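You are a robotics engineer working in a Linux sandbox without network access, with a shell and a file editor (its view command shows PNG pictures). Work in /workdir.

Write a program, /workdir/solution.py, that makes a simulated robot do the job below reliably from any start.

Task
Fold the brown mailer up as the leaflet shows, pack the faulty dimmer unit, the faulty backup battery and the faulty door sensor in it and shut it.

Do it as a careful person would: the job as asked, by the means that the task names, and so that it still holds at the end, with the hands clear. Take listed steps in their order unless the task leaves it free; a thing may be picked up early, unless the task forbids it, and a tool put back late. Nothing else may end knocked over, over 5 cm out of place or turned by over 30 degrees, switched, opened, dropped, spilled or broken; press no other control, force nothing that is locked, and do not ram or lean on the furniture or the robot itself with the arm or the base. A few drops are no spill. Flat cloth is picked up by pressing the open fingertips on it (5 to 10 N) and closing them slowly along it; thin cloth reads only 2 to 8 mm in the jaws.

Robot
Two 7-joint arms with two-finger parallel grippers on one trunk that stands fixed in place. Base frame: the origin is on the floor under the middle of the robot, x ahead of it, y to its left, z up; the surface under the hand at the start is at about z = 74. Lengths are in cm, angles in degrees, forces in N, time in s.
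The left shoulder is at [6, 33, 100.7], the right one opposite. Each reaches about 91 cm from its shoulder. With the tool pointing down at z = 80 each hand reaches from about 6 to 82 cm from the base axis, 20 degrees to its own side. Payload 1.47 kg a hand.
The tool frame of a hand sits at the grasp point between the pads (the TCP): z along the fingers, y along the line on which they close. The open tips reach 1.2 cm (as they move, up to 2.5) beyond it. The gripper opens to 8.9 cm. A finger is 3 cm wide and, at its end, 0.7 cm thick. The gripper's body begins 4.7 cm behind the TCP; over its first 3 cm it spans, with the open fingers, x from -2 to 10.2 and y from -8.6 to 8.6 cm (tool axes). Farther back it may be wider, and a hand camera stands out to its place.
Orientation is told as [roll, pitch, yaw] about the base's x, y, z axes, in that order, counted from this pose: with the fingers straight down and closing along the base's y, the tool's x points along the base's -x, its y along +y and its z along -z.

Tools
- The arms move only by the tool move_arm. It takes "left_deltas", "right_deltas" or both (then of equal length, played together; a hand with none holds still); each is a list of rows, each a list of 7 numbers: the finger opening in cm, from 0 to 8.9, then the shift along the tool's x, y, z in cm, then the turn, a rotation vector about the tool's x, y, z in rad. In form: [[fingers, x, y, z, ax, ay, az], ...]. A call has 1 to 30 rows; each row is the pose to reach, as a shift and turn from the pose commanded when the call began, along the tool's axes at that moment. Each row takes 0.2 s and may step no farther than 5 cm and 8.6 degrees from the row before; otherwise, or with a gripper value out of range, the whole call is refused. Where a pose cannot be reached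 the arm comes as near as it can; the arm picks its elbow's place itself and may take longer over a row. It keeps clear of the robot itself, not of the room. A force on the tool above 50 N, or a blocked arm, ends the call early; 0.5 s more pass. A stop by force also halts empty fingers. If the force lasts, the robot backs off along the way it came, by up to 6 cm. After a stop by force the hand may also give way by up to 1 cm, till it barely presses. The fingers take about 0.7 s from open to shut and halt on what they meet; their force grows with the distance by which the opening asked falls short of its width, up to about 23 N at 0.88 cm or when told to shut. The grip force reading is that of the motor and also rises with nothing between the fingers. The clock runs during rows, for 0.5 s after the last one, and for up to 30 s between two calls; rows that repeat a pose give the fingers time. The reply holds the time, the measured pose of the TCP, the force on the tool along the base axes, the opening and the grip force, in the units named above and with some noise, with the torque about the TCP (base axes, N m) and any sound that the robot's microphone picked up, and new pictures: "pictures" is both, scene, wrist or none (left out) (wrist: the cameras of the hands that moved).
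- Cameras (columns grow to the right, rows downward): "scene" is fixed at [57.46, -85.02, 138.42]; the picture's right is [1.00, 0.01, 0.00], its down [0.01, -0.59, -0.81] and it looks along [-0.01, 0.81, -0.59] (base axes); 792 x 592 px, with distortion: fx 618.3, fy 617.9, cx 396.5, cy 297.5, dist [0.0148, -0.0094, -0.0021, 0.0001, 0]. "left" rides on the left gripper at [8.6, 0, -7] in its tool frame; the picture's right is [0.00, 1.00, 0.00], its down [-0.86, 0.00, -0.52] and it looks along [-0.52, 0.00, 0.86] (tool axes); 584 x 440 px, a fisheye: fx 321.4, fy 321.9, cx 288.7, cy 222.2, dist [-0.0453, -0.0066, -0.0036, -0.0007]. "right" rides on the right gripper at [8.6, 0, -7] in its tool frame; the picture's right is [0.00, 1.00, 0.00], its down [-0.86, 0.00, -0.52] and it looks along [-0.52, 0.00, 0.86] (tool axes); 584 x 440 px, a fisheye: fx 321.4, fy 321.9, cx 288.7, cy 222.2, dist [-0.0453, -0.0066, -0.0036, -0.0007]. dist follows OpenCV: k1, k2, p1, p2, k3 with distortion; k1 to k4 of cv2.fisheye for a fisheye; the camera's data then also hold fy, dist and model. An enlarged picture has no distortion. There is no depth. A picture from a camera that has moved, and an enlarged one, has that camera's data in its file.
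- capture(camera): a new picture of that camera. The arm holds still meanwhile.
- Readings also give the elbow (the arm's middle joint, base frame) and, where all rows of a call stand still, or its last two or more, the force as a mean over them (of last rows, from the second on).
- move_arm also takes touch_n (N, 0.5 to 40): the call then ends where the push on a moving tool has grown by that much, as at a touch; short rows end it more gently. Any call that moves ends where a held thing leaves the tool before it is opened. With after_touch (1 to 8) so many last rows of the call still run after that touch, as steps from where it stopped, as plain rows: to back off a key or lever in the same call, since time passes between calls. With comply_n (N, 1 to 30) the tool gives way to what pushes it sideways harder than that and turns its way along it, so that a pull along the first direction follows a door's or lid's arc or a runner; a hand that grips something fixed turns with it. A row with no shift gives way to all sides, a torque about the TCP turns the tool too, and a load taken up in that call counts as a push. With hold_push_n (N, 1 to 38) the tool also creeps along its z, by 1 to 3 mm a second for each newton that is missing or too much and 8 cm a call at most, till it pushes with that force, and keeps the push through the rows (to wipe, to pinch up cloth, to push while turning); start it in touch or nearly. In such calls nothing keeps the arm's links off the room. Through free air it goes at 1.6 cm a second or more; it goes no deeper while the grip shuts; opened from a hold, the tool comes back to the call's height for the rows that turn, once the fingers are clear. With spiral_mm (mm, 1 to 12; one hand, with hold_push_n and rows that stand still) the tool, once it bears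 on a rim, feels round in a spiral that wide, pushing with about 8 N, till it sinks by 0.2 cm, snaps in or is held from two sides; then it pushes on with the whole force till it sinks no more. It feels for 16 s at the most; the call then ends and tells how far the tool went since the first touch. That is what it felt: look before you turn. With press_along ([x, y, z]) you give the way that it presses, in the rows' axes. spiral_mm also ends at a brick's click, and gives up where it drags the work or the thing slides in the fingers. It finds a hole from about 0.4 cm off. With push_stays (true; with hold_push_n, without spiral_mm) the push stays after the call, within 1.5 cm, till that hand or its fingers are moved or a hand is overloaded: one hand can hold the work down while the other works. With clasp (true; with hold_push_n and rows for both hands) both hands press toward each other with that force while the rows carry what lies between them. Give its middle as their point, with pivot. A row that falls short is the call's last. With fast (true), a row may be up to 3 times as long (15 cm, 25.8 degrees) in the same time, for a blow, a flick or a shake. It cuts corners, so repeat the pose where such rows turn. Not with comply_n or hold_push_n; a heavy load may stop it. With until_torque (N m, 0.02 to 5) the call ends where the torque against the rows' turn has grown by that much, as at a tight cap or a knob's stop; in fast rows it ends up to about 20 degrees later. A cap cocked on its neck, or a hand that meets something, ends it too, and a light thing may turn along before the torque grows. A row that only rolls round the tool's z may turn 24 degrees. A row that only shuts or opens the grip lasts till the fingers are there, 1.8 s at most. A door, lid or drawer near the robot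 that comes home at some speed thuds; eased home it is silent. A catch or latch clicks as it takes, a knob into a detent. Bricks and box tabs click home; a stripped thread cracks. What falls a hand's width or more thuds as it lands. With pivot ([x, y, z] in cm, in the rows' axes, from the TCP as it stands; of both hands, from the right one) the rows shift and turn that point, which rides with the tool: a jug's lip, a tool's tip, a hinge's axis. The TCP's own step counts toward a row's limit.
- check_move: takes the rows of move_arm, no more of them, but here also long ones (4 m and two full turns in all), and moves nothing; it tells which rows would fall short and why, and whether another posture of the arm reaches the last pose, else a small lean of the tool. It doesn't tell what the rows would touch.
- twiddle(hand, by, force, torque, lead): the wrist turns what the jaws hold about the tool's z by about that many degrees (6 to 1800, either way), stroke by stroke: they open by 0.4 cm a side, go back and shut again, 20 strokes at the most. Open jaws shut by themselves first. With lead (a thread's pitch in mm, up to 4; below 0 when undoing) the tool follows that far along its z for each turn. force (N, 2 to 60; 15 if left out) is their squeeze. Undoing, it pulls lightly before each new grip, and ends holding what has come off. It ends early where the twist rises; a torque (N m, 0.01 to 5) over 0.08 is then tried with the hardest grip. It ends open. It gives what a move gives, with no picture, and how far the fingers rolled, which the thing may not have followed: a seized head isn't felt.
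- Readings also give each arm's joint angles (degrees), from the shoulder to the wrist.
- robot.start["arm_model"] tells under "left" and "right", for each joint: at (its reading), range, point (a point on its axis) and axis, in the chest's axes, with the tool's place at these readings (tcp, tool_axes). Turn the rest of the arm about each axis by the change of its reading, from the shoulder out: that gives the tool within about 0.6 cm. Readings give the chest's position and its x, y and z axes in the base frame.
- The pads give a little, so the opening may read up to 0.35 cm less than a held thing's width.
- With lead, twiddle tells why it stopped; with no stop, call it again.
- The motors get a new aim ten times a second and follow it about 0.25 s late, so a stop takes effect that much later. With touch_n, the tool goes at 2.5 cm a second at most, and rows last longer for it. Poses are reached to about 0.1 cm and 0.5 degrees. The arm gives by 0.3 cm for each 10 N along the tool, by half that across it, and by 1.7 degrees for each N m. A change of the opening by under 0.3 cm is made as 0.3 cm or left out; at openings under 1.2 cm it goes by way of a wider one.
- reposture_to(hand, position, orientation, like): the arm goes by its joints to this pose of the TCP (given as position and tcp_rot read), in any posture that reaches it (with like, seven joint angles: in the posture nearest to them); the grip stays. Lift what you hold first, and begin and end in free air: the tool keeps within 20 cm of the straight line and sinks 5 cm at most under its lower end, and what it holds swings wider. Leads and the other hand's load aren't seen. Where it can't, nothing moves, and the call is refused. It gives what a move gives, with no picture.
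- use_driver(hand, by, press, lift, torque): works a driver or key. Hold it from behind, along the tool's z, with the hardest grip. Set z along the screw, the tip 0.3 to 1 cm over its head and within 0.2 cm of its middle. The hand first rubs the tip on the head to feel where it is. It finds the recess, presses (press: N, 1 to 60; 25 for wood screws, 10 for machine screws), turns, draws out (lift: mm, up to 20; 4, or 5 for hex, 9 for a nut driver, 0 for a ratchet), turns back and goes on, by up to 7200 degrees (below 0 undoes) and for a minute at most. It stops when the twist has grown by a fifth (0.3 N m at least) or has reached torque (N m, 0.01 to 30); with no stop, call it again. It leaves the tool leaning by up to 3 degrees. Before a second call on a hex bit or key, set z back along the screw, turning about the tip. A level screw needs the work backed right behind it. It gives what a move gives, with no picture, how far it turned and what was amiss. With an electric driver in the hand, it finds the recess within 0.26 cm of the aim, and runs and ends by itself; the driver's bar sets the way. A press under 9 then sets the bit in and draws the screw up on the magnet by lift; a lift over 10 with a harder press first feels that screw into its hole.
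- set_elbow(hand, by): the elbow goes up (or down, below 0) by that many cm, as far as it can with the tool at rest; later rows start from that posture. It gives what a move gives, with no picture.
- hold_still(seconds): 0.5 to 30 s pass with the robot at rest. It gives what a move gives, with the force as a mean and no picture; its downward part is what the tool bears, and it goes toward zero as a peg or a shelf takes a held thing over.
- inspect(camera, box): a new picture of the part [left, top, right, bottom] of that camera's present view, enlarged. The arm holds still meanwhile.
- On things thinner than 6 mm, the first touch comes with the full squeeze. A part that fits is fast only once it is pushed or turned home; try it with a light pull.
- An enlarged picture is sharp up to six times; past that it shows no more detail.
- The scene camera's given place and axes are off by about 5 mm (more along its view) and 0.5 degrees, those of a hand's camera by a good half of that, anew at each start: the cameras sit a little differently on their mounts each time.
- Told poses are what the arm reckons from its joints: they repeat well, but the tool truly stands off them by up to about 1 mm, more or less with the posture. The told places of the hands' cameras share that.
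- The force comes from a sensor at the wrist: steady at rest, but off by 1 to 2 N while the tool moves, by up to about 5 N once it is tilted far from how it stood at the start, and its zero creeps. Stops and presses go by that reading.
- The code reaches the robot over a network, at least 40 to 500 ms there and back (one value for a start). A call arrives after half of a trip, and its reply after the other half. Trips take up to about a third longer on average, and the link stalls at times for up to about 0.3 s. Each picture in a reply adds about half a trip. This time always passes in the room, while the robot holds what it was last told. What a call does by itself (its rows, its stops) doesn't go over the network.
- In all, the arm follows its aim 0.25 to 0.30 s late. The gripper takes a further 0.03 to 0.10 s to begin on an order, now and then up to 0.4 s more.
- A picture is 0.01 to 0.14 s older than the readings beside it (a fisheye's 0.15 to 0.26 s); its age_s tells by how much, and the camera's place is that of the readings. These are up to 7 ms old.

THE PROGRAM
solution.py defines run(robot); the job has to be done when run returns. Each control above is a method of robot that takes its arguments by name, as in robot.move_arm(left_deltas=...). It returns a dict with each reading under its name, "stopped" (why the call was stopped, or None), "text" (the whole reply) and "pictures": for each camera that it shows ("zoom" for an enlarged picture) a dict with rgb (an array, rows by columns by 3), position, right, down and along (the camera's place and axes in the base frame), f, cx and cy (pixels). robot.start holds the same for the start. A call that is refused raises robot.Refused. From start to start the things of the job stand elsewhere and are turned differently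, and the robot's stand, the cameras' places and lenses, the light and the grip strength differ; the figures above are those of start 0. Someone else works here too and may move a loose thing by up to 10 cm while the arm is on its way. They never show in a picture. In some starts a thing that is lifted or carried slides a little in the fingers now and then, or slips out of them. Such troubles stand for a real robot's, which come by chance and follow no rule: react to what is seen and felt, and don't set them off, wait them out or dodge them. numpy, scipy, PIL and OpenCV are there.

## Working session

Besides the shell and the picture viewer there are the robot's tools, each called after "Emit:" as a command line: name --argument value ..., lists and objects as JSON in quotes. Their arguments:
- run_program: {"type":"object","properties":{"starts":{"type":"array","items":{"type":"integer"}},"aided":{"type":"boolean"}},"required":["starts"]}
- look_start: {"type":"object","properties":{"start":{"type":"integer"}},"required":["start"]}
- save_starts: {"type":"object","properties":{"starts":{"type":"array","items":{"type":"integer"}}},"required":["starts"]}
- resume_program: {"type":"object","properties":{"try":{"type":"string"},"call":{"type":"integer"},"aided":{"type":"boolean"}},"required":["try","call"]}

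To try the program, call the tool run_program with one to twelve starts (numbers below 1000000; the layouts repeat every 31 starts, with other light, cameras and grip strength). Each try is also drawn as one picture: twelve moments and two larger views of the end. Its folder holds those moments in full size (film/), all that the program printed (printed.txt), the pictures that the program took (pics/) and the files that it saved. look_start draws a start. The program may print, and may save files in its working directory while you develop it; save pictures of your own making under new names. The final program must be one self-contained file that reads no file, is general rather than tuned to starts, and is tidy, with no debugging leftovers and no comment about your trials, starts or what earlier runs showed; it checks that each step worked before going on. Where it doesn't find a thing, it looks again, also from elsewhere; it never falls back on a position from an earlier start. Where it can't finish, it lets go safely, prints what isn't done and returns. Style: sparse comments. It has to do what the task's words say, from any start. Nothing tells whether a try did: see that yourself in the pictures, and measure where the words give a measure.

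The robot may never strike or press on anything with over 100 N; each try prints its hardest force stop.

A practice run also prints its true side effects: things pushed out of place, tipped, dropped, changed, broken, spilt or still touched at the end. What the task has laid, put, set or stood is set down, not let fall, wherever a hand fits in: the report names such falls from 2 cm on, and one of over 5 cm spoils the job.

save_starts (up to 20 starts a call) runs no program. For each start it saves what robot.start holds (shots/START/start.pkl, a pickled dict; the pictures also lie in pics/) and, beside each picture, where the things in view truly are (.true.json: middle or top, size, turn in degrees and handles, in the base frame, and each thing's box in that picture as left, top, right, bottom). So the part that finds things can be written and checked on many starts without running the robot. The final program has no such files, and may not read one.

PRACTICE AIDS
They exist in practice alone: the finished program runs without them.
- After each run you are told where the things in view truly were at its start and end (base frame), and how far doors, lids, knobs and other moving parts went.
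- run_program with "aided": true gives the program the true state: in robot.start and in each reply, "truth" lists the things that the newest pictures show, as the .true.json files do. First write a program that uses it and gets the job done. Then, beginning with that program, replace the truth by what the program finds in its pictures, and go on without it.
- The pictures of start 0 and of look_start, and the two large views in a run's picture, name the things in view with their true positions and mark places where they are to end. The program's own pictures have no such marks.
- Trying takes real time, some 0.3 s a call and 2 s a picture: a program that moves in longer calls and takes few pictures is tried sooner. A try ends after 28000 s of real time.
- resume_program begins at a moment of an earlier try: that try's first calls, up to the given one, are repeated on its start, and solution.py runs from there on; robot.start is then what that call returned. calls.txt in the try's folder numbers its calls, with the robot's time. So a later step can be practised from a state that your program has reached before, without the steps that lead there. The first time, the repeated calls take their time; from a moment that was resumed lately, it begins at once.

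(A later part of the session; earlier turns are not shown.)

```bash
cd /workdir; sed -n 1,700p solution.py
```

```text
"""Fold a flat mailer with two hands, pack three faulty units in it and shut it.

Lengths are in cm and angles in degrees. On the mailer, u runs along its length, v from the front wall toward the lid.
"""
import copy
import itertools
import re
import warnings

import cv2
import numpy as np
from scipy.spatial.transform import Rotation as Rot

warnings.filterwarnings('ignore', 'Gimbal lock')

TABLE = 74.0
CARD = 0.3
REACH = 71.2
JUT = 7.2
UP = np.array([0.0, 0.0, 1.0])
DOWN = np.diag([-1.0, 1.0, -1.0])
HANDS = ('left', 'right')
CAMERAS = ('scene', *HANDS)
SIDE = {'left': -1, 'right': 1}
OTHER = {'left': 'right', 'right': 'left'}
BROWN, RED, ORANGE, BLUE, GREEN, BLACK = range(6)


class Failed(Exception):
    pass


class Blocked(Failed):
    pass


def unit(v):
    v = np.asarray(v, float)
    return v / np.linalg.norm(v)


def cs(deg):
    return np.cos(np.radians(deg)), np.sin(np.radians(deg))


def rot(axis, deg):
    return Rot.from_rotvec(unit(axis) * np.radians(deg)).as_matrix()


def rpy(r, p, y):
    return Rot.from_euler('xyz', [r, p, y], degrees=True).as_matrix() @ DOWN


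def orient(z, x):
    z = unit(z)
    x = unit(np.asarray(x, float) - z * np.dot(x, z))
    return np.column_stack([x, np.cross(z, x), z])


def downward(h, spin):
    """Fingers down; the camera stands toward the robot at spin 0, toward the other hand at 90, outward at 270."""
    return orient(-UP, [-cs(spin)[0], SIDE[h] * cs(spin)[1], 0])


def wrap(deg, period=360):
    return (deg + period / 2) % period - period / 2


class Pose:
    def __init__(self, p, R, w):
        self.p, self.R, self.w = np.array(p, float), np.array(R, float), float(w)

    def moved(self, d):
        return Pose(self.p + d, self.R, self.w)

    def up(self, d):
        return self.moved(UP * d)

    def back(self, d):
        return self.moved(-self.R[:, 2] * d)

    def width(self, w):
        return Pose(self.p, self.R, w)

    def turned(self, about, axis, deg):
        Q = rot(axis, deg)
        return Pose(about + Q @ (self.p - about), Q @ self.R, self.w)


def from_shoulder(h, point):
    return np.asarray(point) - [6, -33 * SIDE[h], 100.7]


def drawn_in(h, pose):
    """The nearest pose in which the arm is not stretched straight."""
    away = from_shoulder(h, pose.back(24.6).p)
    return pose.moved(-unit(away) * max(0, np.linalg.norm(away) - REACH - 0.6))


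def tip_length(w):
    return np.sqrt(5.5 ** 2 - (w / 2 - 0.9) ** 2) - 2.98


def tip_pose(X, R, w=0.0, x=0.0, y=0.0):
    """The pose that puts the point (x, y) of the fingertips' plane at X."""
    return Pose(np.asarray(X, float) - R @ [x, y, tip_length(w)], R, w)


def touching(X, R, n, w=0.0):
    """The pose that puts the fingertips' foremost point along n at X."""
    t = np.clip(8 * R.T @ n, -1, 1)
    return tip_pose(X, R, w, 1.5 * t[0], (w / 2 + 0.68) * t[1])


def blend(a, b, t):
    v = Rot.from_matrix(b.R @ a.R.T).as_rotvec()
    return Pose(a.p + (b.p - a.p) * t, Rot.from_rotvec(v * t).as_matrix() @ a.R, b.w)


class Arms:
    def __init__(self, robot):
        self.robot, self.last, self.clicks, self.middle = robot, robot.start, 0, 0.0
        self.cmd = {h: self.measured(h) for h in HANDS}

    def measured(self, h):
        return Pose(self.last[h + '_position'], rpy(*self.last[h + '_tcp_rot']), min(8.9, self.last[h + '_width']))

    def force(self, h):
        return np.array(self.last[h + '_force'])

    def go(self, paths, cm=4.0, deg=8.0, carrying=False, again=3, **options):
        """Move through absolute waypoints, given for one hand or for both. Gives the reason of an early stop."""
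        paths = {h: [p] if isinstance(p, Pose) else list(p) for h, p in paths.items()}
        rows, at, stop = {h: [] for h in paths}, dict(self.cmd), ''
        for i in range(max(map(len, paths.values()))):
            to = {h: p[min(i, len(p) - 1)] for h, p in paths.items()}
            need = max(max(np.linalg.norm(to[h].p - at[h].p) / cm,
                           np.degrees(Rot.from_matrix(to[h].R @ at[h].R.T).magnitude()) / deg) for h in paths)
            k = max(1, int(np.ceil(need - 0.02)))
            for h in paths:
                rows[h] += [drawn_in(h, blend(at[h], to[h], (j + 1) / k)) for j in range(k)]
            at = to
        while any(rows.values()) and not stop:
            deltas = {}
            for h in paths:
                c = self.cmd[h]
                deltas[h + '_deltas'] = [[float(np.clip(q.w, 0, 8.9)), *(c.R.T @ (q.p - c.p)).tolist(),
                                          *Rot.from_matrix(c.R.T @ q.R).as_rotvec().tolist()] for q in rows[h][:30]]
            self.last = self.robot.move_arm(**deltas, **options)
            self.clicks += self.last['text'].count('click')
            stop = self.last['stopped'] or ''
            row = re.search(r'row (\d+)', stop)
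            done = int(row.group(1)) if row else 30
            for h in paths:
                self.cmd[h], rows[h] = rows[h][:done][-1], rows[h][done - bool(stop):]
                astray = 'out of reach' in self.last['text'] and np.linalg.norm(self.measured(h).p - self.cmd[h].p) > 2.5
                if stop or astray:
                    self.settle(h)
                if astray and not stop:
                    raise Blocked(f'the {h} hand cannot reach its place')
        if 'left the tool' in stop:
            if carrying:
                print('An item has slipped out of the fingers.')
            return stop if carrying or not again else self.go(rows, cm, deg, again=again - 1, **options)
        if stop and 'as much as was asked' not in stop:
            raise Blocked(stop)
        return stop

    def wait(self, seconds):
        self.last = self.robot.hold_still(seconds=seconds)

    def settle(self, h):
        self.cmd[h] = self.measured(h).width(self.cmd[h].w)

    def posture(self, h, pose):
        """Go through free air to a pose, with the elbow up and the wrist unwound."""
        swing = Rot.align_vectors([-UP], [pose.R[:, 2]])[0]
        x = swing.apply(pose.R[:, 0])
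        spin = (-SIDE[h] * np.degrees(np.arctan2(-x[1], -x[0])) + 30) % 360 - 30
        turn = np.degrees(np.arctan2(33 + SIDE[h] * pose.p[1], pose.p[0] - 6))
        out = np.clip(60 - turn - spin, 0, 55)
        like = [turn - out, 10 + 0.6 * out, 1.2 * out, 120, -0.7 * out, 55, np.clip(turn + spin - 180, -150, 160)]
        angles = Rot.from_matrix(pose.R @ DOWN).as_euler('xyz', degrees=True)
        for shift in ((0, 0, 0), (0, -6 * SIDE[h], 5), (-8, -10 * SIDE[h], 10), (8, -12 * SIDE[h], 5)):
            try:
                self.last = self.robot.reposture_to(hand=h, position=(pose.p + shift).tolist(), orientation=angles.tolist(),
                                                    like=np.array(like).tolist())
            except self.robot.Refused:
                continue
            self.settle(h)
            return any(shift) and self.go({h: pose})
        raise Failed(f'the {h} arm finds no posture')

    def station(self, h):
        return np.array([52, self.middle - 34 * SIDE[h], TABLE + 25])

    def idle(self, h):
        return np.linalg.norm(self.cmd[h].p - self.station(h)) < 9

    def gate(self, h, pose):
        """The waypoint between a pose and the hand's station; it keeps the wrist clear of the robot's trunk."""
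        x = np.clip(pose.p[0], max(43, 39 + 24.6 * pose.R[0, 2]), 70)
        return Pose([x, self.station(h)[1], max(pose.p[2], TABLE + 12)], pose.R, pose.w)

    def aside(self, h, R=None, w=8.9):
        """Bring a hand to its own side, where it has room to turn; by default its camera then faces the mailer."""
        at = self.cmd[h]
        pose = Pose(self.station(h), rot([1, 0, 0], 15 * SIDE[h]) @ downward(h, 270) if R is None else R, w)
        if np.linalg.norm(at.p - pose.p) > 1 or abs(at.w - w) > 0.2:
            self.go({h: [self.gate(h, at), Pose(pose.p, at.R, w)]}, cm=4.8)
        if np.abs(at.R - pose.R).max() > 0.02:
            self.posture(h, pose)

    def enter(self, h, pose):
        self.aside(h, pose.R, pose.w)
        self.go({h: [self.gate(h, pose), pose]}, cm=4.8)

    def press(self, h, pose, newtons):
        """Bear down with about that force; pose is the touching pose."""
        self.go({h: [pose.up(1.0), pose.up(0.3), pose, pose.up(-0.3), pose.up(-0.3)]}, cm=2.5)
        for _ in range(6):
            missing = newtons - self.force(h)[2]
            if missing < 2.5:
                return
            self.go({h: [self.cmd[h].up(-min(missing / 30, 0.7))] * 2})
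        raise Blocked('nothing bears the hand')


class Frame:
    def __init__(self, x, y, yaw):
        self.o, self.R, self.yaw = np.array([x, y, TABLE]), rot(UP, yaw), yaw
        self.U, self.V = self.R[:, 0], self.R[:, 1]

    def at(self, u, v, z):
        return self.o + self.R @ [u, v, z]

    def hand(self, lean_u, lean_v, camera):
        """Orientation whose wrist leans toward +u and +v by these angles, with the camera toward that side."""
        return self.R @ orient(-unit([np.tan(np.radians(lean_u)), np.tan(np.radians(lean_v)), 1]), camera)


def mirrored(half):
    return half + [(-u, v) for u, v in half[::-1]]


def oblong(u, v, length, width):
    return [(u + a * length / 2, v + b * width / 2) for a, b in ((1, -1), (1, 1), (-1, 1), (-1, -1))]


class Thing:
    """Flat coloured parts, hinged on one another. A state is a dict of x, y, z, yaw and crease angles."""

    def __init__(self, step):
        self.step, self.parts = step, {}

    def add(self, name, outline, colour=BROWN, heights=(0, CARD), parent=None, hinge=(0, 0), axis=(1, 0)):
        corners, rim, out = np.array(outline, float), [], []
        for a, b in zip(corners, np.roll(corners, -1, 0)):
            n = max(1, round(np.linalg.norm(b - a) / self.step))
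            rim += [a + (b - a) * (k + 0.5) / n for k in range(n)]
            out += [unit([b[1] - a[1], a[0] - b[0], 0])] * n
        level = lambda points: np.c_[points, np.full(len(points), np.mean(heights))]
        self.parts[name] = dict(parent=parent, hinge=np.array([*hinge, CARD / 2]), axis=[*axis, 0], corners=level(corners),
                                rim=level(rim), out=np.array(out), half=np.ptp(heights) / 2, colour=colour)
        self.colour = np.concatenate([[p['colour']] * len(p['rim']) for p in self.parts.values()])
        return self

    def placed(self, state):
        at = {None: (rot(UP, state['yaw']), np.array([state['x'], state['y'], TABLE + state.get('z', 0)]))}
        for name, p in self.parts.items():
            (R, t), Q = at[p['parent']], rot(p['axis'], state.get(name, 0))
            at[name] = R @ Q, R @ (p['hinge'] - Q @ p['hinge']) + t
        return at

    def rims(self, state):
        """Points along all edges, their outward directions, and the way from each to the part's upper face."""
        at = self.placed(state)
        rows = [(p['rim'] @ at[k][0].T + at[k][1], p['out'] @ at[k][0].T, np.tile(at[k][0][:, 2] * p['half'], (len(p['rim']), 1)))
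                for k, p in self.parts.items()]
        return [np.vstack(column) for column in zip(*rows)]

    def borders(self, state):
        at, t = self.placed(state), np.linspace(0, 1, 4, endpoint=False)[:, None]
        for k, p in self.parts.items():
            corners = p['corners'] @ at[k][0].T + at[k][1]
            yield p['colour'], (corners[:, None] * (1 - t) + np.roll(corners, -1, 0)[:, None] * t).reshape(-1, 3)


MAILER = Thing(0.7)
MAILER.add('base', mirrored([(8.83, -5.41), (8.83, 5.41)]))
MAILER.add('front', mirrored([(8.5, -12.65), (8.5, -5.41)]), parent='base', hinge=(0, -5.41), axis=(-1, 0))
MAILER.add('back', mirrored([(8.5, 5.41), (8.5, 12.71)]), parent='base', hinge=(0, 5.41))
MAILER.add('lid', mirrored([(7.71, 12.71), (7.71, 23.18)]), parent='back', hinge=(0, 12.71))
MAILER.add('tuck', mirrored([(7.26, 23.18), (7.26, 27.8), (7.0, 28.8), (6.25, 29.55), (5.3, 29.85)]),
           parent='lid', hinge=(0, 23.18))
for hand, sign in SIDE.items():
    for part, parent, outline in (
            ('front ear', 'front', [(8.5, -12.45), (11.0, -12.3), (13.43, -10.9), (13.43, -5.95), (13.05, -5.6), (8.5, -5.6)]),
            ('back ear', 'back', [(8.5, 5.6), (13.05, 5.6), (13.43, 5.95), (13.43, 10.9), (11.0, 12.3), (8.5, 12.45)]),
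            ('wing', 'lid', [(7.71, 13.0), (8.7, 13.1), (9.8, 13.45), (10.8, 14.05), (11.9, 14.9), (13.0, 16.0), (14.05, 17.35),
                             (14.05, 20.2), (7.71, 22.45)]),
            ('outer', 'base', [(8.83, -5.47), (16.12, -5.47), (16.12, 5.47), (8.83, 5.47)]),
            ('top', hand + ' outer', [(16.12, -5.07), (16.81, -5.07), (16.81, 5.07), (16.12, 5.07)]),
            ('inner', hand + ' top', [(16.81, -5.05), (24.0, -4.77), (24.0, 4.77), (16.81, 5.05)])):
        MAILER.add(f'{hand} {part}', [(u * sign, v) for u, v in outline[::sign]],
                   parent=parent, hinge=(outline[0][0] * sign, 0), axis=(0, -sign))

SIZE = {'battery': (7.0, 4.6, 1.7), 'sensor': (6.2, 4.2, 1.6), 'dimmer': (10.0, 4.0, 1.8)}
BODIES = {'battery': Thing(0.7).add('body', oblong(0, 0, 6.9, 4.5), GREEN, (0.3, 1.4)),
          'sensor': Thing(0.7).add('body', oblong(0, 0, 6.1, 4.1), BLACK, (0.2, 1.4))}
ITEMS = {
    'battery': copy.deepcopy(BODIES['battery']).add('label', oblong(0, 0.75, 3.5, 1.2), RED, (1.7, 1.7)),
    'sensor': copy.deepcopy(BODIES['sensor']).add('label', oblong(1.25, 0, 3.0, 1.5), RED, (1.6, 1.6)),
    'dimmer': Thing(0.5).add('in', oblong(-4.1, 0, 1.2, 2.9), ORANGE, (1.8, 1.8))
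                        .add('out', oblong(4.1, 0, 1.2, 2.9), BLUE, (1.8, 1.8))
                        .add('label', oblong(0, 0.85, 4.0, 1.25), RED, (1.8, 1.8))}


def sample(image, at):
    flat = np.nan_to_num(at, nan=-9).astype(np.float32).reshape(-1, 2)
    padded = np.resize(flat, (len(flat) // 1024 + 1, 1024, 2))
    values = cv2.remap(image, padded, None, cv2.INTER_LINEAR, borderValue=np.nan)
    return values.ravel()[:len(flat)].reshape(at.shape[:-1])


class View:
    """One picture, as a map for each colour; mounts holds the known errors of the cameras' places."""

    def __init__(self, name, picture, mounts):
        self.name, self.lens, self.mounts = name, picture, mounts
        self.place = np.array(picture['position'], float)
        self.axes = np.array([picture[k] for k in ('right', 'down', 'along')], float)
        rgb = cv2.GaussianBlur(np.asarray(picture['rgb'], np.float32), (0, 0), 0.6)
        some = rgb[::3, ::3].reshape(-1, 3)
        grey = some[(np.ptp(some, axis=1) < 0.2 * some.max(1)) & (some.min(1) > 40)]
        white = np.median(grey[grey.sum(1) >= np.median(grey.sum(1))], 0) if len(grey) else 150
        r, g, b = np.moveaxis(rgb / white, 2, 0)
        self.light = (r + g + b) / 3
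        ramp = lambda value, low, high: np.clip((value - low) / (high - low), 0, 1).astype(np.float32)
        total, hue = r + g + b + 0.15, (r - g) / np.maximum(r - b, 0.02)
        warm = (r - b) / total
        self.maps = [ramp(warm, 0.02, 0.105) * ramp(hue, 0.1, 0.25) * ramp(hue, 0.9, 0.7) * ramp(warm, 0.4, 0.33),
                     ramp((r - g) / total, 0.05, 0.25) * ramp(hue, 0.75, 0.9),
< truncated lines 344-406 >
... len(steps)))
        for colour in set(thing.colour):
            mine = thing.colour[index] == colour
            profile[mine] = sample(self.maps[colour], pixel[mine, None] + normal[mine, None] * steps[:, None])
        spans = np.lib.stride_tricks.sliding_window_view(profile, 7, axis=1)
        inside, outside = spans[..., :2].mean(2), spans[..., 5:].mean(2)
        away = np.abs(steps[3:-3]) * scale[:, None] / window
        merit = np.nan_to_num(spans[..., :3].mean(2) - spans[..., 4:].mean(2)) - 0.25 * away - (away > 1)
        rows, best = np.arange(len(index)), merit.argmax(1)
        inside, outside = inside[rows, best], outside[rows, best]
        good = (inside - outside > 0.5) & (merit[rows, best] > 0.15)
        offset = steps[3:-3][best] - 2.5 + (spans[rows, best, 1:6].sum(1) - 5 * outside) / np.maximum(inside - outside, 0.5)
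        return tuple(a[good] for a in (index, face, pixel + normal * offset[:, None], normal, scale)), len(index)


def fit(thing, views, guess, spread, windows=(2.0, 1.3, 0.8, 0.5, 0.4)):
    """Adjust the entries named in spread till the outlines match. Gives the state and the share that matches."""
    state, keys = dict(guess), list(spread)
    prior = np.array([1 / spread[k] ** 2 for k in keys])

    def misfit(trial):
        points, _, half = thing.rims(trial)
        return np.concatenate([((v.pixels(points[i] + half[i] * face[:, None], trial) - pixel) * normal).sum(1) * scale
                               for v, ((i, face, pixel, normal, scale), _) in zip(views, found)])
    for window in windows:
        found = [v.edges(thing, state, window) for v in views]
        r = misfit(state)
        J = np.nan_to_num(np.column_stack([(misfit({**state, k: state.get(k, 0) + 0.02}) - r) / 0.02 for k in keys]))
        r, step = np.nan_to_num(r, nan=9), np.zeros(len(keys))
        moved = np.array([state.get(k, 0) - guess.get(k, 0) for k in keys])
        for softness in (0.6, 0.4, 0.25, 0.25):
            weight = 16 / (1 + ((r + J @ step) / (softness * window + 0.05)) ** 2) ** 2
            H = J.T * weight @ J + np.diag(prior)
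            step = -np.linalg.solve(H, J.T @ (weight * r) + prior * moved)
        state.update({k: state.get(k, 0) + d for k, d in zip(keys, step)})
    share = (np.abs(r + J @ step) < 0.25).sum() / max(20, sum(n for _, n in found))
    return state, share


def scan(thing, views, state, places, yaws, margin):
    """The place and yaw, out of these, at which the colours change best across the thing's outline."""
    points, out, _ = thing.rims(dict(state, x=0, y=0, yaw=0))
    places = np.c_[places, np.zeros(len(places))]
    chosen = [v.outline(thing, state)[0] for v in views] if len(yaws) < 40 else []
    index = np.unique(np.concatenate(chosen)) if chosen else np.flatnonzero(exposed(thing, state))
    index = index[::max(1, len(index) // 90)]
    best = (-1, state)
    for yaw in yaws:
        pair = np.stack([points[index] - out[index] * margin, points[index] + out[index] * margin]) @ rot(UP, yaw).T
        score = np.zeros(len(places))
        for view in views:
            pixels = view.pixels(pair[:, None] + places[None, :, None])
            for colour in set(thing.colour):
                inner, outer = sample(view.maps[colour], pixels[:, :, thing.colour[index] == colour])
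                score += np.nansum(inner - outer, axis=1) / len(index)
        k = score.argmax()
        if score[k] > best[0]:
            best = score[k], dict(state, x=places[k, 0], y=places[k, 1], yaw=yaw)
    return best


def exposed(thing, state):
    above = View('above', dict(position=[state['x'], state['y'], TABLE + 200], right=[0, -1, 0], down=[-1, 0, 0], along=-UP,
                               f=1000, cx=200, cy=200, rgb=np.zeros((400, 400, 3))), {})
    return np.isin(np.arange(len(thing.colour)), above.outline(thing, state)[0])


def grid(x, y, dx, dy, step):
    return np.mgrid[x - dx:x + dx + 1e-6:step, y - dy:y + dy + 1e-6:step].reshape(2, -1).T


def find_item(thing, view, places, z=0.0):
    """The item's state in this view, found by the colour of its last part among these places, or None."""
    mark, best = list(thing.parts.values())[-1], (0.62, None)
    size, height = max(4, np.linalg.norm(np.ptp(mark['corners'], axis=0))), TABLE + z + mark['corners'][0, 2]
    tint = sample(view.maps[mark['colour']], view.pixels(np.c_[places, np.full(len(places), height)]))
    spots = places[np.nan_to_num(tint) > 0.5]
    for _ in range(40):
        if len(spots) < 6:
            break
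        x, y = spots[np.linalg.norm(spots - spots[0], axis=1) < size].mean(0)
        spots = spots[np.linalg.norm(spots - [x, y], axis=1) > 0.75 * size]
        score, state = scan(thing, [view], dict(x=x, y=y, z=z, yaw=0), grid(x, y, 2.1, 2.1, 0.7), np.arange(0, 360, 9), 0.6)
        if score > 0.25:
            state, share = fit(thing, [view], state, dict(x=1, y=1, yaw=10), (1.0, 0.7, 0.5, 0.4))
            if share > best[0]:
                best = share, dict(state, share=share, model=thing)
    return best[1]


def table_edge(views):
    """The near edge as x = a + b * y, from where the light top gives way to the darker floor."""
    xs, ys, found = np.arange(30, 60, 0.1), np.arange(-50, 51, 1.5), []
    for view in views:
        pixels = view.pixels(np.stack(np.broadcast_arrays(xs, ys[:, None], TABLE), -1))
        light, card = sample(view.light, pixels), sample(view.maps[BROWN], pixels)
        for y, row, brown in zip(ys, light, card):
            spans = np.lib.stride_tricks.sliding_window_view(np.where(brown < 0.5, row, np.nan), 41)
            floor, top = np.median(spans[:, :15], axis=1), np.median(spans[:, 21:], axis=1)
            plausible = (floor > 0.25) & (floor < 0.88 * top) & (top > 0.7)
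            rise = np.nan_to_num((spans[:, 21:24].mean(1) - spans[:, 17:20].mean(1)) * plausible)
            if rise.max() > 0.08:
                found.append((y, xs[20 + rise.argmax()]))
    if len(found) < 12:
        return None
    y, x = np.array(found).T
    lines = [(a, b) for a in np.arange(30, 60, 0.2) for b in np.arange(-0.1, 0.101, 0.005)]
    a, b = max(lines, key=lambda k: (np.abs(k[0] + k[1] * y - x) < 0.35).sum())
    near = np.abs(a + b * y - x) < 0.5
    return np.polyfit(y[near], x[near], 1)[::-1] if near.sum() >= 12 and np.ptp(y[near]) > 30 else None


class Cell(Arms):
    """The arms, and what the cameras have shown of the mailer, the items and the table's edge."""

    def __init__(self, robot):
        super().__init__(robot)
        self.mounts, self.box, self.loose, self.items, self.seen = {}, {}, {}, {}, []
        self.edge, self.holder, self.rest, self.level = None, None, None, CARD
        self.fallen = set()

    @property
    def frame(self):
        return Frame(self.box['x'], self.box['y'], self.box['yaw'])

    def views(self, *cameras):
        self.wait(0.5)
        return [View(c, self.robot.capture(camera=c)['pictures'][c], self.mounts) for c in cameras or CAMERAS]

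    def tour(self, stops):
        views = []
        for x, y, spin in stops:
            self.go({h: Pose([x, self.middle - y * SIDE[h], TABLE + 27], downward(h, spin), 8.9) for h in HANDS})
            views += self.views(*HANDS)
        return views + self.views('scene')

    def survey(self):
        """Find the flat blank, and with it as a target the errors of the cameras' mounts; then the edge and the items."""
        stops = [(58, 26, 90), (62, 22, 180), (56, 20, 270)]
        views = [View(c, self.robot.start['pictures'][c], self.mounts) for c in CAMERAS]
        spread = {(c, k): (0.8, 0.5)[k // 3] if c == 'scene' else 0.35 for c in CAMERAS for k in range(6)}
        for h in HANDS:
            self.posture(h, Pose(self.station(h) + UP * 2, downward(h, 90), 8.9))
        for _ in range(3):
            views += self.tour(stops)
            _, rough = scan(MAILER, views[-5:], dict(x=60, y=0, yaw=0), grid(60, 0, 22, 30, 2), np.arange(0, 360, 6), 1.5)
            state, share = fit(MAILER, views, rough, dict(spread, x=2, y=2, yaw=5), (3.0, 2.0, 1.3, 0.8, 0.5, 0.4))
            if share > 0.55:
                self.mounts.update({k: state.pop(k) for k in spread})
                self.box, self.edge = state, table_edge(views)
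                if self.edge is not None:
                    for name in ITEMS:
                        self.find(name, views)
                    return
            views, stops = [], stops[::-1]
        raise Failed('the flat mailer was not found')

    def find(self, name, views, search=True):
        """Bring an item's place up to date, looking from elsewhere if need be. One that has fallen may lie label down."""
        places = grid(self.edge[0] + 25, 0, 25, 62, 0.3)
        sightings = lambda thing, among: [(item, view) for view in among for item in [find_item(thing, view, places)] if item]
        for stop in ((55, 30, 90), (64, 26, 20), (58, 36, 200), (62, 20, 130), (58, 22, 270), None):
            seen = sightings(ITEMS[name], views)
            if not seen and name in self.fallen and name in BODIES:
                seen = sightings(BODIES[name], [view for view in views if view.name in HANDS])
            if seen:
                best = max(seen, key=lambda pair: pair[0]['share'] - np.linalg.norm(pair[1].place - spot(pair[0])) / 200)[0]
                agree = [view for item, view in seen if np.linalg.norm(spot(item) - spot(best)) < 1.5]
                self.items[name] = fit(best['model'], agree, best, dict(x=1, y=1, yaw=10), (0.6, 0.4, 0.4))[0]
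            if seen or not search:
                return self.items[name]
            if stop:
                for h in HANDS:
                    self.aside(h, downward(h, stop[2]))
                views = self.tour([(stop[0], stop[1] + 8 * bool(self.loose), stop[2])])
        raise Failed(f'the {name} was not found')

    def hold(self, h):
        self.holder, self.rest = h, self.cmd[h]

    def expect(self, doubt, angles):
        self.box.update(angles)
        self.loose.update(dict.fromkeys(angles, doubt))

    def look(self):
        """Bring the mailer's place and its loose creases up to date."""
        spread = dict(self.loose, x=1, y=1, yaw=3)
        for shift in ((7, 0, 3), (-12, 0, 0), None):
            views = self.seen = self.views()
            state, share = fit(MAILER, views, self.box, spread)
            if share < 0.45:
                places, yaws = grid(state['x'], state['y'], 13.5, 13.5, 1.5), self.box['yaw'] + np.arange(-45, 46, 5)
                other = fit(MAILER, views, scan(MAILER, views, self.box, places, yaws, 1.2)[1], spread)
                state, share = other if other[1] > share + 0.08 else (state, share)
            if share > 0.25:
                self.box = state
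                return self.frame
            idle = [h for h in HANDS if self.idle(h)]
            if shift and idle:
                self.go({h: self.cmd[h].moved(shift) for h in idle})
        raise Blocked('the mailer is lost from sight')

    def shows(self, angles, share=0.4):
        """Whether the last look saw card where there would be some only with the creases at these other angles."""
        card = area = 0
        for view in self.seen:
            known = cv2.dilate(view.cover(MAILER, self.box)[BROWN], np.ones((7, 7)))
            extra = view.cover(MAILER, {**self.box, **angles})[BROWN] > known
            card, area = card + view.maps[BROWN][extra].sum(), area + extra.sum()
        return card > share * max(area, 150)


def spot(state):
    return np.array([state['x'], state['y'], TABLE])


def hand_for(state):
    return 'left' if state['y'] > 0 else 'right'


def in_reach(h, point):
    return np.linalg.norm(from_shoulder(h, point)[:2]) < REACH


def footprint(name, state, beyond=0.0, length=None):
    (long, wide, _), Q = SIZE[name], rot(UP, state['yaw'])[:2, :2]
    return np.array(oblong(0, 0, length or long, wide + 2 * beyond)) @ Q.T + spot(state)[:2]


def gap(a, b):
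    """The distance between two convex outlines along the edge normal that parts them best."""
    normals = [unit(e[::-1] * [1, -1]) for corners in (a, b) for e in corners - np.roll(corners, 1, 0) if e.any()]
    return max(max((a @ n).min() - (b @ n).max(), (b @ n).min() - (a @ n).max()) for n in normals)


def room(A, name, outline, card=False):
    others = [footprint(k, state) for k, state in A.items.items() if k != name]
    others += [border[::4, :2] for _, border in MAILER.borders(A.box) if card]
    return min((gap(outline, other) for other in others), default=np.inf)


def finger_room(A, name, state):
    return room(A, name, footprint(name, state, 1.6, 3.2))


def grasp(centre, along, width, lean, sideways=0.0):
    """Fingers across a thing whose underside has its middle at centre; the wrist leans along the thing and sideways."""
    R = orient(-UP - along * np.tan(np.radians(lean)) - np.cross(UP, along) * np.tan(np.radians(sideways)), along)
    return tip_pose(centre + UP * (0.3 + np.abs(R[2, :2]) @ [1.5, width / 2 + 0.7]), R, width)


def spin_for(state):
    return wrap(-SIDE[hand_for(state)] * state['yaw'] - 115, 180) + 115


def take(A, name, lean):
    """Grip an item across its width where it lies now. Gives the hand and its pose."""
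    width = SIZE[name][1]

    def grip(item):
        along, away = downward(hand_for(item), spin_for(item))[:, 0], from_shoulder(hand_for(item), spot(item)) * [1, 1, 0]
        c, s = -unit(away) @ along, -unit(away) @ np.cross(UP, along)
        stretch = max(0, np.linalg.norm(away) - REACH) / 0.43 / (8 * c * c + s * s)
        pose = grasp(spot(item), along, width, np.clip(lean + 8 * c * stretch, -30, 30), np.clip(s * stretch, -14, 14))
        return pose.width(width + np.clip(2 * finger_room(A, name, item) - 0.4, 1.0, 3.0))
    for _ in range(5):
        item = A.items[name]
        h = hand_for(item)
        A.enter(h, grip(item).up(8))
        pose = grip(A.find(name, A.views(h)))
        if np.linalg.norm(pose.up(8).p - A.cmd[h].p) > 2 or np.abs(pose.R - A.cmd[h].R).max() > 0.3:
            continue
        A.go({h: pose.up(2.6)})
        if not A.go({h: pose}, cm=0.5, touch_n=8) and A.measured(h).p[2] < pose.p[2] + 0.35:
            A.go({h: [pose.width(0)] * 4})
            if abs(A.measured(h).w - width) < 0.35:
                return h, pose.width(0)
        release(A, h, pose.w, 8)
        A.find(name, A.views(h))
    raise Blocked(f'the {name} could not be gripped')


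def release(A, h, w, rise):
    free = A.cmd[h].width(w)
    A.go({h: [free] * 4 + [free.up(rise)]})


def swung(pose, turn, shift):
    """Waypoints that turn a pose about the upright while they shift it."""
    return [pose.turned(pose.p, UP, turn * t).moved(shift * t) for t in np.linspace(0, 1, int(abs(turn) / 45) + 2)[1:]]


def is_aside(A, name, state):
    corners = footprint(name, state)
    return (np.abs(corners[:, 1]).min() > 36.5 and abs(state['y']) < 52 and 4 < state['x'] - A.edge[0] < 30
```

```bash
cd /workdir; sed -n 700,1030p solution.py
```

```text
    return (np.abs(corners[:, 1]).min() > 36.5 and abs(state['y']) < 52 and 4 < state['x'] - A.edge[0] < 30
            and in_reach(hand_for(state), spot(state)) and finger_room(A, name, state) > 1.5)


def set_aside(A, name):
    h, grip = take(A, name, 0)
    item, s = A.items[name], SIDE[h]
    places = [dict(x=A.edge[0] + dx, y=-s * y, yaw=90) for y in (43, 50) for dx in range(9, 27, 2)]
    place = max(places, key=lambda p: is_aside(A, name, p) + min(4.5, room(A, name, footprint(name, p), True)))
    way = swung(grip.up(2.5), -s * (90 - spin_for(item)), spot(place) - spot(item))
    if not A.go({h: [grip.up(2.5)] + way + [way[-1].up(-1.5)]}, carrying=True):
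        A.go({h: way[-1].up(-2.6)}, cm=0.4, touch_n=4, carrying=True)
    release(A, h, SIZE[name][1] + 2.5, 9)
    A.find(name, A.views(h, 'scene'))


def clear_table(A):
    """Move the items that lie in the way of the folding, or out of reach, to the sides."""
    for _ in range(10):
        waiting = [name for name in A.items if not is_aside(A, name, A.items[name])]
        if not waiting:
            return
        name = max(waiting, key=lambda k: min(1.5, finger_room(A, k, A.items[k])) + abs(A.items[k]['y']) / 100)
        if finger_room(A, name, A.items[name]) < 0:
            name = min(set(A.items) - {name}, key=lambda k: np.linalg.norm(spot(A.items[k]) - spot(A.items[name])))
        A.aside(OTHER[hand_for(A.items[name])])
        set_aside(A, name)
    raise Failed('the items could not be cleared aside')


def plan_slide(F, goal):
    """Two inner corners of the outline in which fingers cage the blank, and the frames to lead it through."""
    turn, edge, best = wrap(goal.yaw - F.yaw), goal.o[0] - JUT, (-np.inf, None, None)
    if abs(turn) < 12 and 0.2 + 0.17 * abs(turn) < (F.o - goal.o) @ goal.V < 5 and abs(F.o[1] - goal.o[1]) < 2.3:
        return {h: (18 * SIDE[h], 6.9) for h in HANDS}, [Frame(goal.o[0] - 0.35, F.o[1], F.yaw + turn)]
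    for (u, v), s, flip in itertools.product(((13.7, 7.35), (7.95, 24.3)), (1, -1), (1, -1)):
        corners = dict(zip(HANDS[::flip], ((u * s, v), (-13.7 * s, -7.35))))
        wrists = lambda G: {h: G.at(u - 2.5 * np.sign(u), v, 0) for h, (u, v) in corners.items()}
        on_table = lambda G: {h for h in HANDS if G.at(*corners[h], 0)[0] + 1.5 * abs(G.V[0]) > edge + 0.7}

        def station(yaw):
            G = Frame(0, goal.o[1] - 5 * cs(yaw)[0], yaw)
            best = edge + max(JUT + 7.5 - 5 * G.V[0], *(1.2 - G.at(*corner, 0)[0] for corner in corners.values()))
            away = [from_shoulder(h, wrist) for h, wrist in wrists(G).items()]
            return Frame(min(best, *(np.sqrt(max(0, (REACH - 0.1) ** 2 - y * y)) - x for x, y, _ in away)), G.o[1], yaw)
        way, borne = [], set(HANDS)
        for G in [F] + [station(F.yaw + a) for a in np.linspace(0, np.clip(turn, -100, 100), int(min(abs(turn), 100) / 4) + 2)]:
            at, stands = wrists(G), on_table(G)
            fingers_clear = stands == borne if G is F else stands <= borne and edge + 9.5 < G.at(0, 5, 0)[0] < edge + 21
            if not (fingers_clear and all(in_reach(h, at[h]) for h in HANDS) and at['left'][1] - at['right'][1] > 11):
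                break
            way, borne = way + [G], stands
        if len(way) > 1 and abs(way[-1].yaw - F.yaw) + 3 * np.linalg.norm(way[-1].o - F.o) > 7:
            best = max(best, (abs(way[-1].yaw - F.yaw) - v / 10, corners, way[1:]), key=lambda plan: plan[0])
    return best[1:]


def slide_blank(A, F, corners, way):
    """One finger of each open hand stands in a corner, with its pad and its side to the card; the other hovers."""
    stand = {}
    for h, (u, v) in corners.items():
        half = (way[-1].yaw - F.yaw) / 2
        spin = wrap(-SIDE[h] * (F.yaw + half + 90) - 170, 180) + 170 + SIDE[h] * half
        R = rot(F.V, 4.5 * np.sign(u)) @ downward(h, spin)
        stand[h] = tip_pose(F.at(u, v, -0.12), R, 8.9, 0, 4.45 * np.sign(u * R[:, 1] @ F.U))
        A.aside(h, R)
    A.go({h: stand[h].up(12) for h in HANDS})
    G = A.look()
    if np.linalg.norm(G.o - F.o) > 1.5 or abs(wrap(G.yaw - F.yaw)) > 5:
        return

    def at(H, clear=0.0):
        return {h: stand[h].moved(F.R @ [*np.sign(corners[h]), 0] * clear).turned(F.o, UP, H.yaw - F.yaw).moved(H.o - F.o)
                for h in HANDS}
    A.go({h: pose.up(2.2) for h, pose in at(G, 0.4).items()})
    if not A.go({h: pose.up(0.4) for h, pose in at(G, 0.4).items()}, cm=0.4, touch_n=5):
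        A.go({h: [at(G, 0.4)[h]] * 2 + [at(G)[h]] for h in HANDS})
        A.go({h: [at(H)[h] for H in way] for h in HANDS}, cm=1.2, deg=3)
        A.go(at(way[-1], 0.4))
        A.box.update(x=way[-1].o[0], y=way[-1].o[1], yaw=wrap(way[-1].yaw))
    A.go({h: [A.cmd[h].up(1.5), A.cmd[h].up(12)] for h in HANDS})


def draw_blank(A, F):
    """Drag a blank whose corners are out of reach, or over the edge, by a fingertip on one of its panels."""
    h, shift = hand_for(A.box), 8 * unit([A.edge[0] + 17, 0, TABLE] - F.at(0, 5, 0))
    panels = [F.at(u, v, CARD) for u, v in ((0, 15), (0, -4), (12, 0), (-12, 0))]
    pose = tip_pose(max(panels, key=lambda p: p @ shift), downward(h, 180))
    A.enter(h, pose.up(8))
    A.press(h, pose, 12)
    A.go({h: A.cmd[h].moved(shift)}, cm=0.6)
    A.go({h: A.cmd[h].up(10)})


def place_blank(A):
    """Slide the blank square to the table's edge, with its front wall jutting over."""
    goal = Frame(A.edge[0] + JUT - 2 * A.edge[1], -2, -90 - np.degrees(A.edge[1]))
    for _ in range(10):
        clear_table(A)
        for h in HANDS:
            A.aside(h)
        F = A.look()
        for name in ITEMS:
            A.find(name, A.seen, search=False)
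        if all(is_aside(A, name, A.items[name]) for name in ITEMS):
            if abs(wrap(goal.yaw - F.yaw)) < 1.5 and abs((F.o - goal.o) @ goal.V) < 0.35 and abs(F.o[1] - goal.o[1]) < 3:
                return F
            corners, way = plan_slide(F, goal)
            slide_blank(A, F, corners, way) if way else draw_blank(A, F)
    raise Failed('the blank could not be laid at the edge')


def both(part, angle):
    return {f'{h} {part}': angle for h in HANDS}


def lid_push(F, angle, r, u, yaw, pitch):
    """The right fingertips bear on the lid, r from the back wall's crease, when that wall stands at this angle."""
    c, s = cs(angle)
    n = UP * c - F.V * s
    R = orient((-F.U * cs(yaw)[0] - F.V * cs(yaw)[1]) * cs(pitch)[0] - UP * cs(pitch)[1], UP)
    return touching(F.at(u, 5.41, 0.15) + (F.V * c + UP * s) * r - n * 0.15, R, n)


def under_lid(F, u):
    return lid_push(F, 33, 11.5, u, 0, 7)


SWEEP = [(40, 11.5, 7.5, 3, 5), (50, 11.5, 7.5, 6, 5), (60, 11.5, 7.5, 10, 5), (75, 11.5, 7.5, 13, 5), (90, 11.5, 7.5, 15, 5),
         (105, 11, 7, 18, 10), (120, 10, 6.5, 20, 20), (132, 8.5, 5.5, 15, 35), (138, 7.2, 4.5, 10, 45), (141, 6.3, 4, 5, 50)]


def raise_back(A):
    """Rock the blank over the table's edge, reach under the lid, and break the back wall's crease."""
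    F = place_blank(A)
    R = F.hand(0, -30, [0, -1, 0])
    lever, base = (tip_pose(F.at(0, v, CARD), R, 8.9, 1.5, 0) for v in (-11.5, -1.5))
    A.enter('left', lever.up(10))
    A.enter('right', under_lid(F, 22).up(6))
    if np.linalg.norm(A.look().o - F.o) > 0.8:
        return False
    A.go({'left': lever.up(0.5), 'right': under_lid(F, 17)})
    A.go({'left': lever.up(-2.5)}, cm=0.4)
    A.go({'right': under_lid(F, 7.5)}, cm=2)
    A.go({'left': [lever.up(k) for k in (-2, -1.5, -1, -0.5, 0, 5)]}, cm=2)
    A.go({'left': [base.up(4), base.up(3), base.up(2)]})
    A.press('left', base, 16)
    A.go({'right': [lid_push(F, *k) for k in SWEEP[:6] + SWEEP[4::-1]]}, cm=1.8)
    A.go({'left': [base.up(2), base.up(10)]})
    A.aside('left')
    A.expect(8, {'back': 40})
    A.expect(3, {'lid': 0})
    A.look()
    if A.box['back'] > 28 and not A.shows({'back': 0}):
        return True
    A.box['back'] = 0
    return False


def overfold_back(A):
    """Hold a side flap down and fold the back wall so far that it springs back to upright."""
    flap = lambda F: tip_pose(F.at(-18.5, 0, CARD), F.hand(-25, 0, [-1, 0, 0]), 8.9, 1.5, 0)
    A.enter('left', flap(A.frame).up(8))
    if A.idle('right'):
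        A.enter('right', under_lid(A.frame, 22).up(6))
        A.go({'right': [under_lid(A.frame, u) for u in (17, 7.5)]}, cm=3)
    A.press('left', flap(A.look()), 30)
    F = A.look()
    flat = lid_push(F, *SWEEP[-1]).up(-2.6)
    A.go({'right': [lid_push(F, *k) for k in SWEEP[1:]] + [flat.up(k) for k in (2, 1.5, 1, 0.5, 0)]}, cm=1.5)
    for _ in range(3):
        short = A.measured('right').p[2] - flat.p[2]
        if short > 0.1 and A.force('right')[2] < 32:
            A.go({'right': [A.cmd['right'].up(-min(short, 0.5))] * 3})
    A.wait(8)
    A.go({'right': [lid_push(F, *k) for k in SWEEP[:2:-1]] + [lid_push(F, 75, 11.5, 18, 5, 0)]}, cm=1.8)
    A.go({'left': A.cmd['left'].up(8)})
    A.aside('right')
    A.expect(6, {'back': 96})
    A.expect(20, both('back ear', -41))
    A.look()
    return A.box['back'] > 91


def wall_grip(F, h, angle=90, w=0.0, over=3.8):
    """The front wall's edge, raised to that angle, lies on the front finger's pad."""
    s, lean = SIDE[h], min(28, 90 - angle)
    R = rot(F.U, lean) @ F.hand(20 * s * (1 - lean / 28), 0, [s, 0, 0])
    edge = F.at(6.2 * s, -5.41 - 7.2 * cs(angle)[0], 0.15 + 7.2 * cs(angle)[1])
    inward = rot(F.U, lean) @ F.V
    return tip_pose(edge + inward * (w / 2 - 0.15 * min(w, 1)), R, w).back(-over)


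def raise_front(A):
    """The right hand holds the base down; the left lifts the jutting front wall and keeps hold of it."""
    F = A.frame
    base = tip_pose(F.at(4, -0.5, CARD), F.hand(30, 0, [1, 0, 0]), 0.0, 1.5, 0)
    A.enter('right', base.back(9).moved(-F.V * 5))
    A.go({'right': [base.back(6).moved(-F.V * 2), base.back(3)]})
    A.press('right', base, 20)
    F = A.look()
    start = wall_grip(F, 'left', 0, 8.9, 2.4).moved(-F.V * 2.6)
    A.enter('left', start.up(9))
    way = [wall_grip(F, 'left', a, 8.9 - max(0, a - 30) / 12, 2.4 + max(0, a - 50) / 20) for a in range(0, 79, 6)]
    A.go({'left': [start, start.moved(F.V * 1.8)] + way}, cm=2)
    A.go({'left': [wall_grip(F, 'left', 78, w) for w in (4, 3, 2, 1, 0, 0, 0)]})
    A.go({'right': [base.up(1), base.back(10)]})
    A.aside('right')
    if not grips(A, 'left', CARD):
        return False
    A.go({'left': [wall_grip(F, 'left', a) for a in (81, 84, 87, 90)]})
    A.hold('left')
    A.expect(3, {'front': 90})
    A.look()
    return True


def grips(A, h, thickness):
    return 0.5 * thickness < A.measured(h).w < thickness + 0.35


def let_go(A, h, w=4.0):
    at = A.cmd[h].width(w)
    A.holder = None if A.holder == h else A.holder
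    A.go({h: [at, at, at, at.back(8)]}, cm=3)
    A.aside(h)


def bring(A, y=0.0):
    """The holding hand slides the box to where both hands can work on it."""
    F, x = A.frame, np.clip(A.edge[0] + 11, 54, 60)
    if np.hypot(x - F.o[0], y - F.o[1]) > 2 or abs(wrap(F.yaw + 90)) > 5:
        A.go({A.holder: A.cmd[A.holder].turned(F.o, UP, -90 - F.yaw).moved([x - F.o[0], y - F.o[1], 0])}, cm=1, deg=3)
        A.box.update(x=x, y=y, yaw=-90)
        A.hold(A.holder)
        A.look()


def hold_front(A, h):
    """Take the front wall over from the other hand, or catch it where it has sprung back to."""
    if A.holder and not grips(A, A.holder, CARD):
        let_go(A, A.holder)
    if A.holder == h:
        return True
    if not A.holder:
        A.expect(15, {'front': 65})
        A.look()
    F, angle = A.frame, 90 if A.holder else np.clip(A.box['front'], 50, 90)
    wide = wall_grip(F, h, angle, 0.0).width(3.0 if A.holder else 6.0)
    A.enter(h, wide.back(7))
    if A.go({h: wide}, cm=0.5, touch_n=10):
        return False
    A.go({h: [wide.width(0)] * 4})
    if not grips(A, h, CARD):
        return False
    let_go(A, A.holder) if A.holder else A.go({h: [wall_grip(F, h, a) for a in np.linspace(angle, 90, 8)]})
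    A.hold(h)
    A.expect(3, {'front': 90})
    A.look()
    return True


def ears(A, h):
    """Fold both ears of one side well past square."""
    insist(A, hold_front, OTHER[h])
    bring(A)
    F, s = A.frame, SIDE[h]

    def finger(u, v, z, lean, toward, spin):
        heading = lambda deg: F.U * s * cs(deg)[0] - F.V * cs(deg)[1]
        return tip_pose(F.at(u * s, v, z), orient(-heading(toward) * cs(lean)[1] - UP * cs(lean)[0], heading(spin)))
    back = [finger(*k) for k in (
        (11.0, 13.0, 2.6, 45, 0, 0), (11.0, 9.5, 2.6, 45, 0, 0), (12.2, 7.6, 2.6, 45, 0, 0), (12.5, 6.0, 2.6, 45, 15, 20),
        (12.3, 4.5, 2.6, 40, 30, 45), (11.7, 3.4, 2.6, 32, 45, 65), (10.7, 2.6, 2.6, 26, 60, 78), (9.5, 2.0, 2.6, 23, 70, 78),
        (8.2, 1.8, 2.4, 23, 75, 78), (6.9, 2.0, 2.2, 23, 78, 78), (5.8, 2.6, 2.2, 23, 78, 78))]
    front = [finger(*k, 15, 0, 0) for k in (
        (16.8, 0, 3.2), (16.8, -8.6, 3.2), (12.2, -8.6, 3.2), (12.4, -6.0, 3.2), (12.2, -4.3, 3.2), (11.6, -3.2, 3.2),
        (10.6, -2.5, 3.2), (9.4, -2.2, 3.4), (8.2, -2.1, 3.8), (6.9, -2.3, 4.3), (5.7, -2.9, 4.6))]
    A.enter(h, back[0].moved(F.U * s * 10 + UP * 3))
    for way in (back, front):
        A.go({h: way}, cm=3)
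        A.wait(3)
        A.go({h: way[:5:-1] + [way[6].moved(F.U * s * 3)]})
    A.go({h: front[0].up(3)})
    A.expect(4, {f'{h} front ear': 92, f'{h} back ear': 87, 'back': 85})
    A.look()
    folded = not any([A.shows({f'{h} {part}': angle}) for part, angle in (('front ear', 0), ('back ear', 0), ('back ear', -40))])
    A.aside(h)
    return folded


def nudge_back(A, h):
    """Press the back wall upright again, so that a side wall fits between it and the front wall."""
    F, s = A.look(), SIDE[h]
    if A.box['back'] > 85.5:
        return True
    at = lambda u, v: tip_pose(F.at(u * s, v, 13.0), F.hand(45 * s, 0, [s, 0, 0]))
    A.enter(h, at(21, 11.5))
    A.go({h: at(12, 11.5)})
    A.go({h: at(12, 7.55)}, cm=1.0)
    A.wait(2)
    A.go({h: [at(12, 9), at(21, 9)]})
    A.aside(h)
    A.expect(4, {'back': 88})
    A.look()
    return A.box['back'] > 84


def side_wall(A, h):
    """Tip the box so that a finger gets under the side flap, roll that over the ears, and rock its tabs into their slots."""
    s, other = SIDE[h], OTHER[h]
    second = f'{other} outer' in A.box
    insist(A, hold_side if second else hold_front, other)
    F, tabs = A.frame, 4 if second else 2

    def finger(a, z, lean, w, y):
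        """The leading finger's point y from its pad (toward its back) goes to (a, z)."""
        R = F.hand(lean * s, 0, [0, -1, 0])
        inward = -np.sign(R[:, 1] @ F.U * s)
        return tip_pose(F.at(a * s, -1.6, z), R, w, 0, inward * (w / 2 + y))

    def lift(angle, rise=0.0):
        c, k = cs(angle)
        lean, w = 35 - 10 * angle / 90, np.clip((angle - 30) / 6, 0, 8.9)
        if angle < 60:
            return finger(8.83 + 15.2 * c, 15.2 * k + rise, lean, w, 1.3).back(-2.4)
        return finger(8.98 + 12.9 * c, 12.9 * k, lean, w, 0.7)

    def roll(angle):
        c, k = cs(angle)
        lean = min(30, (180 - angle) / 2)
```

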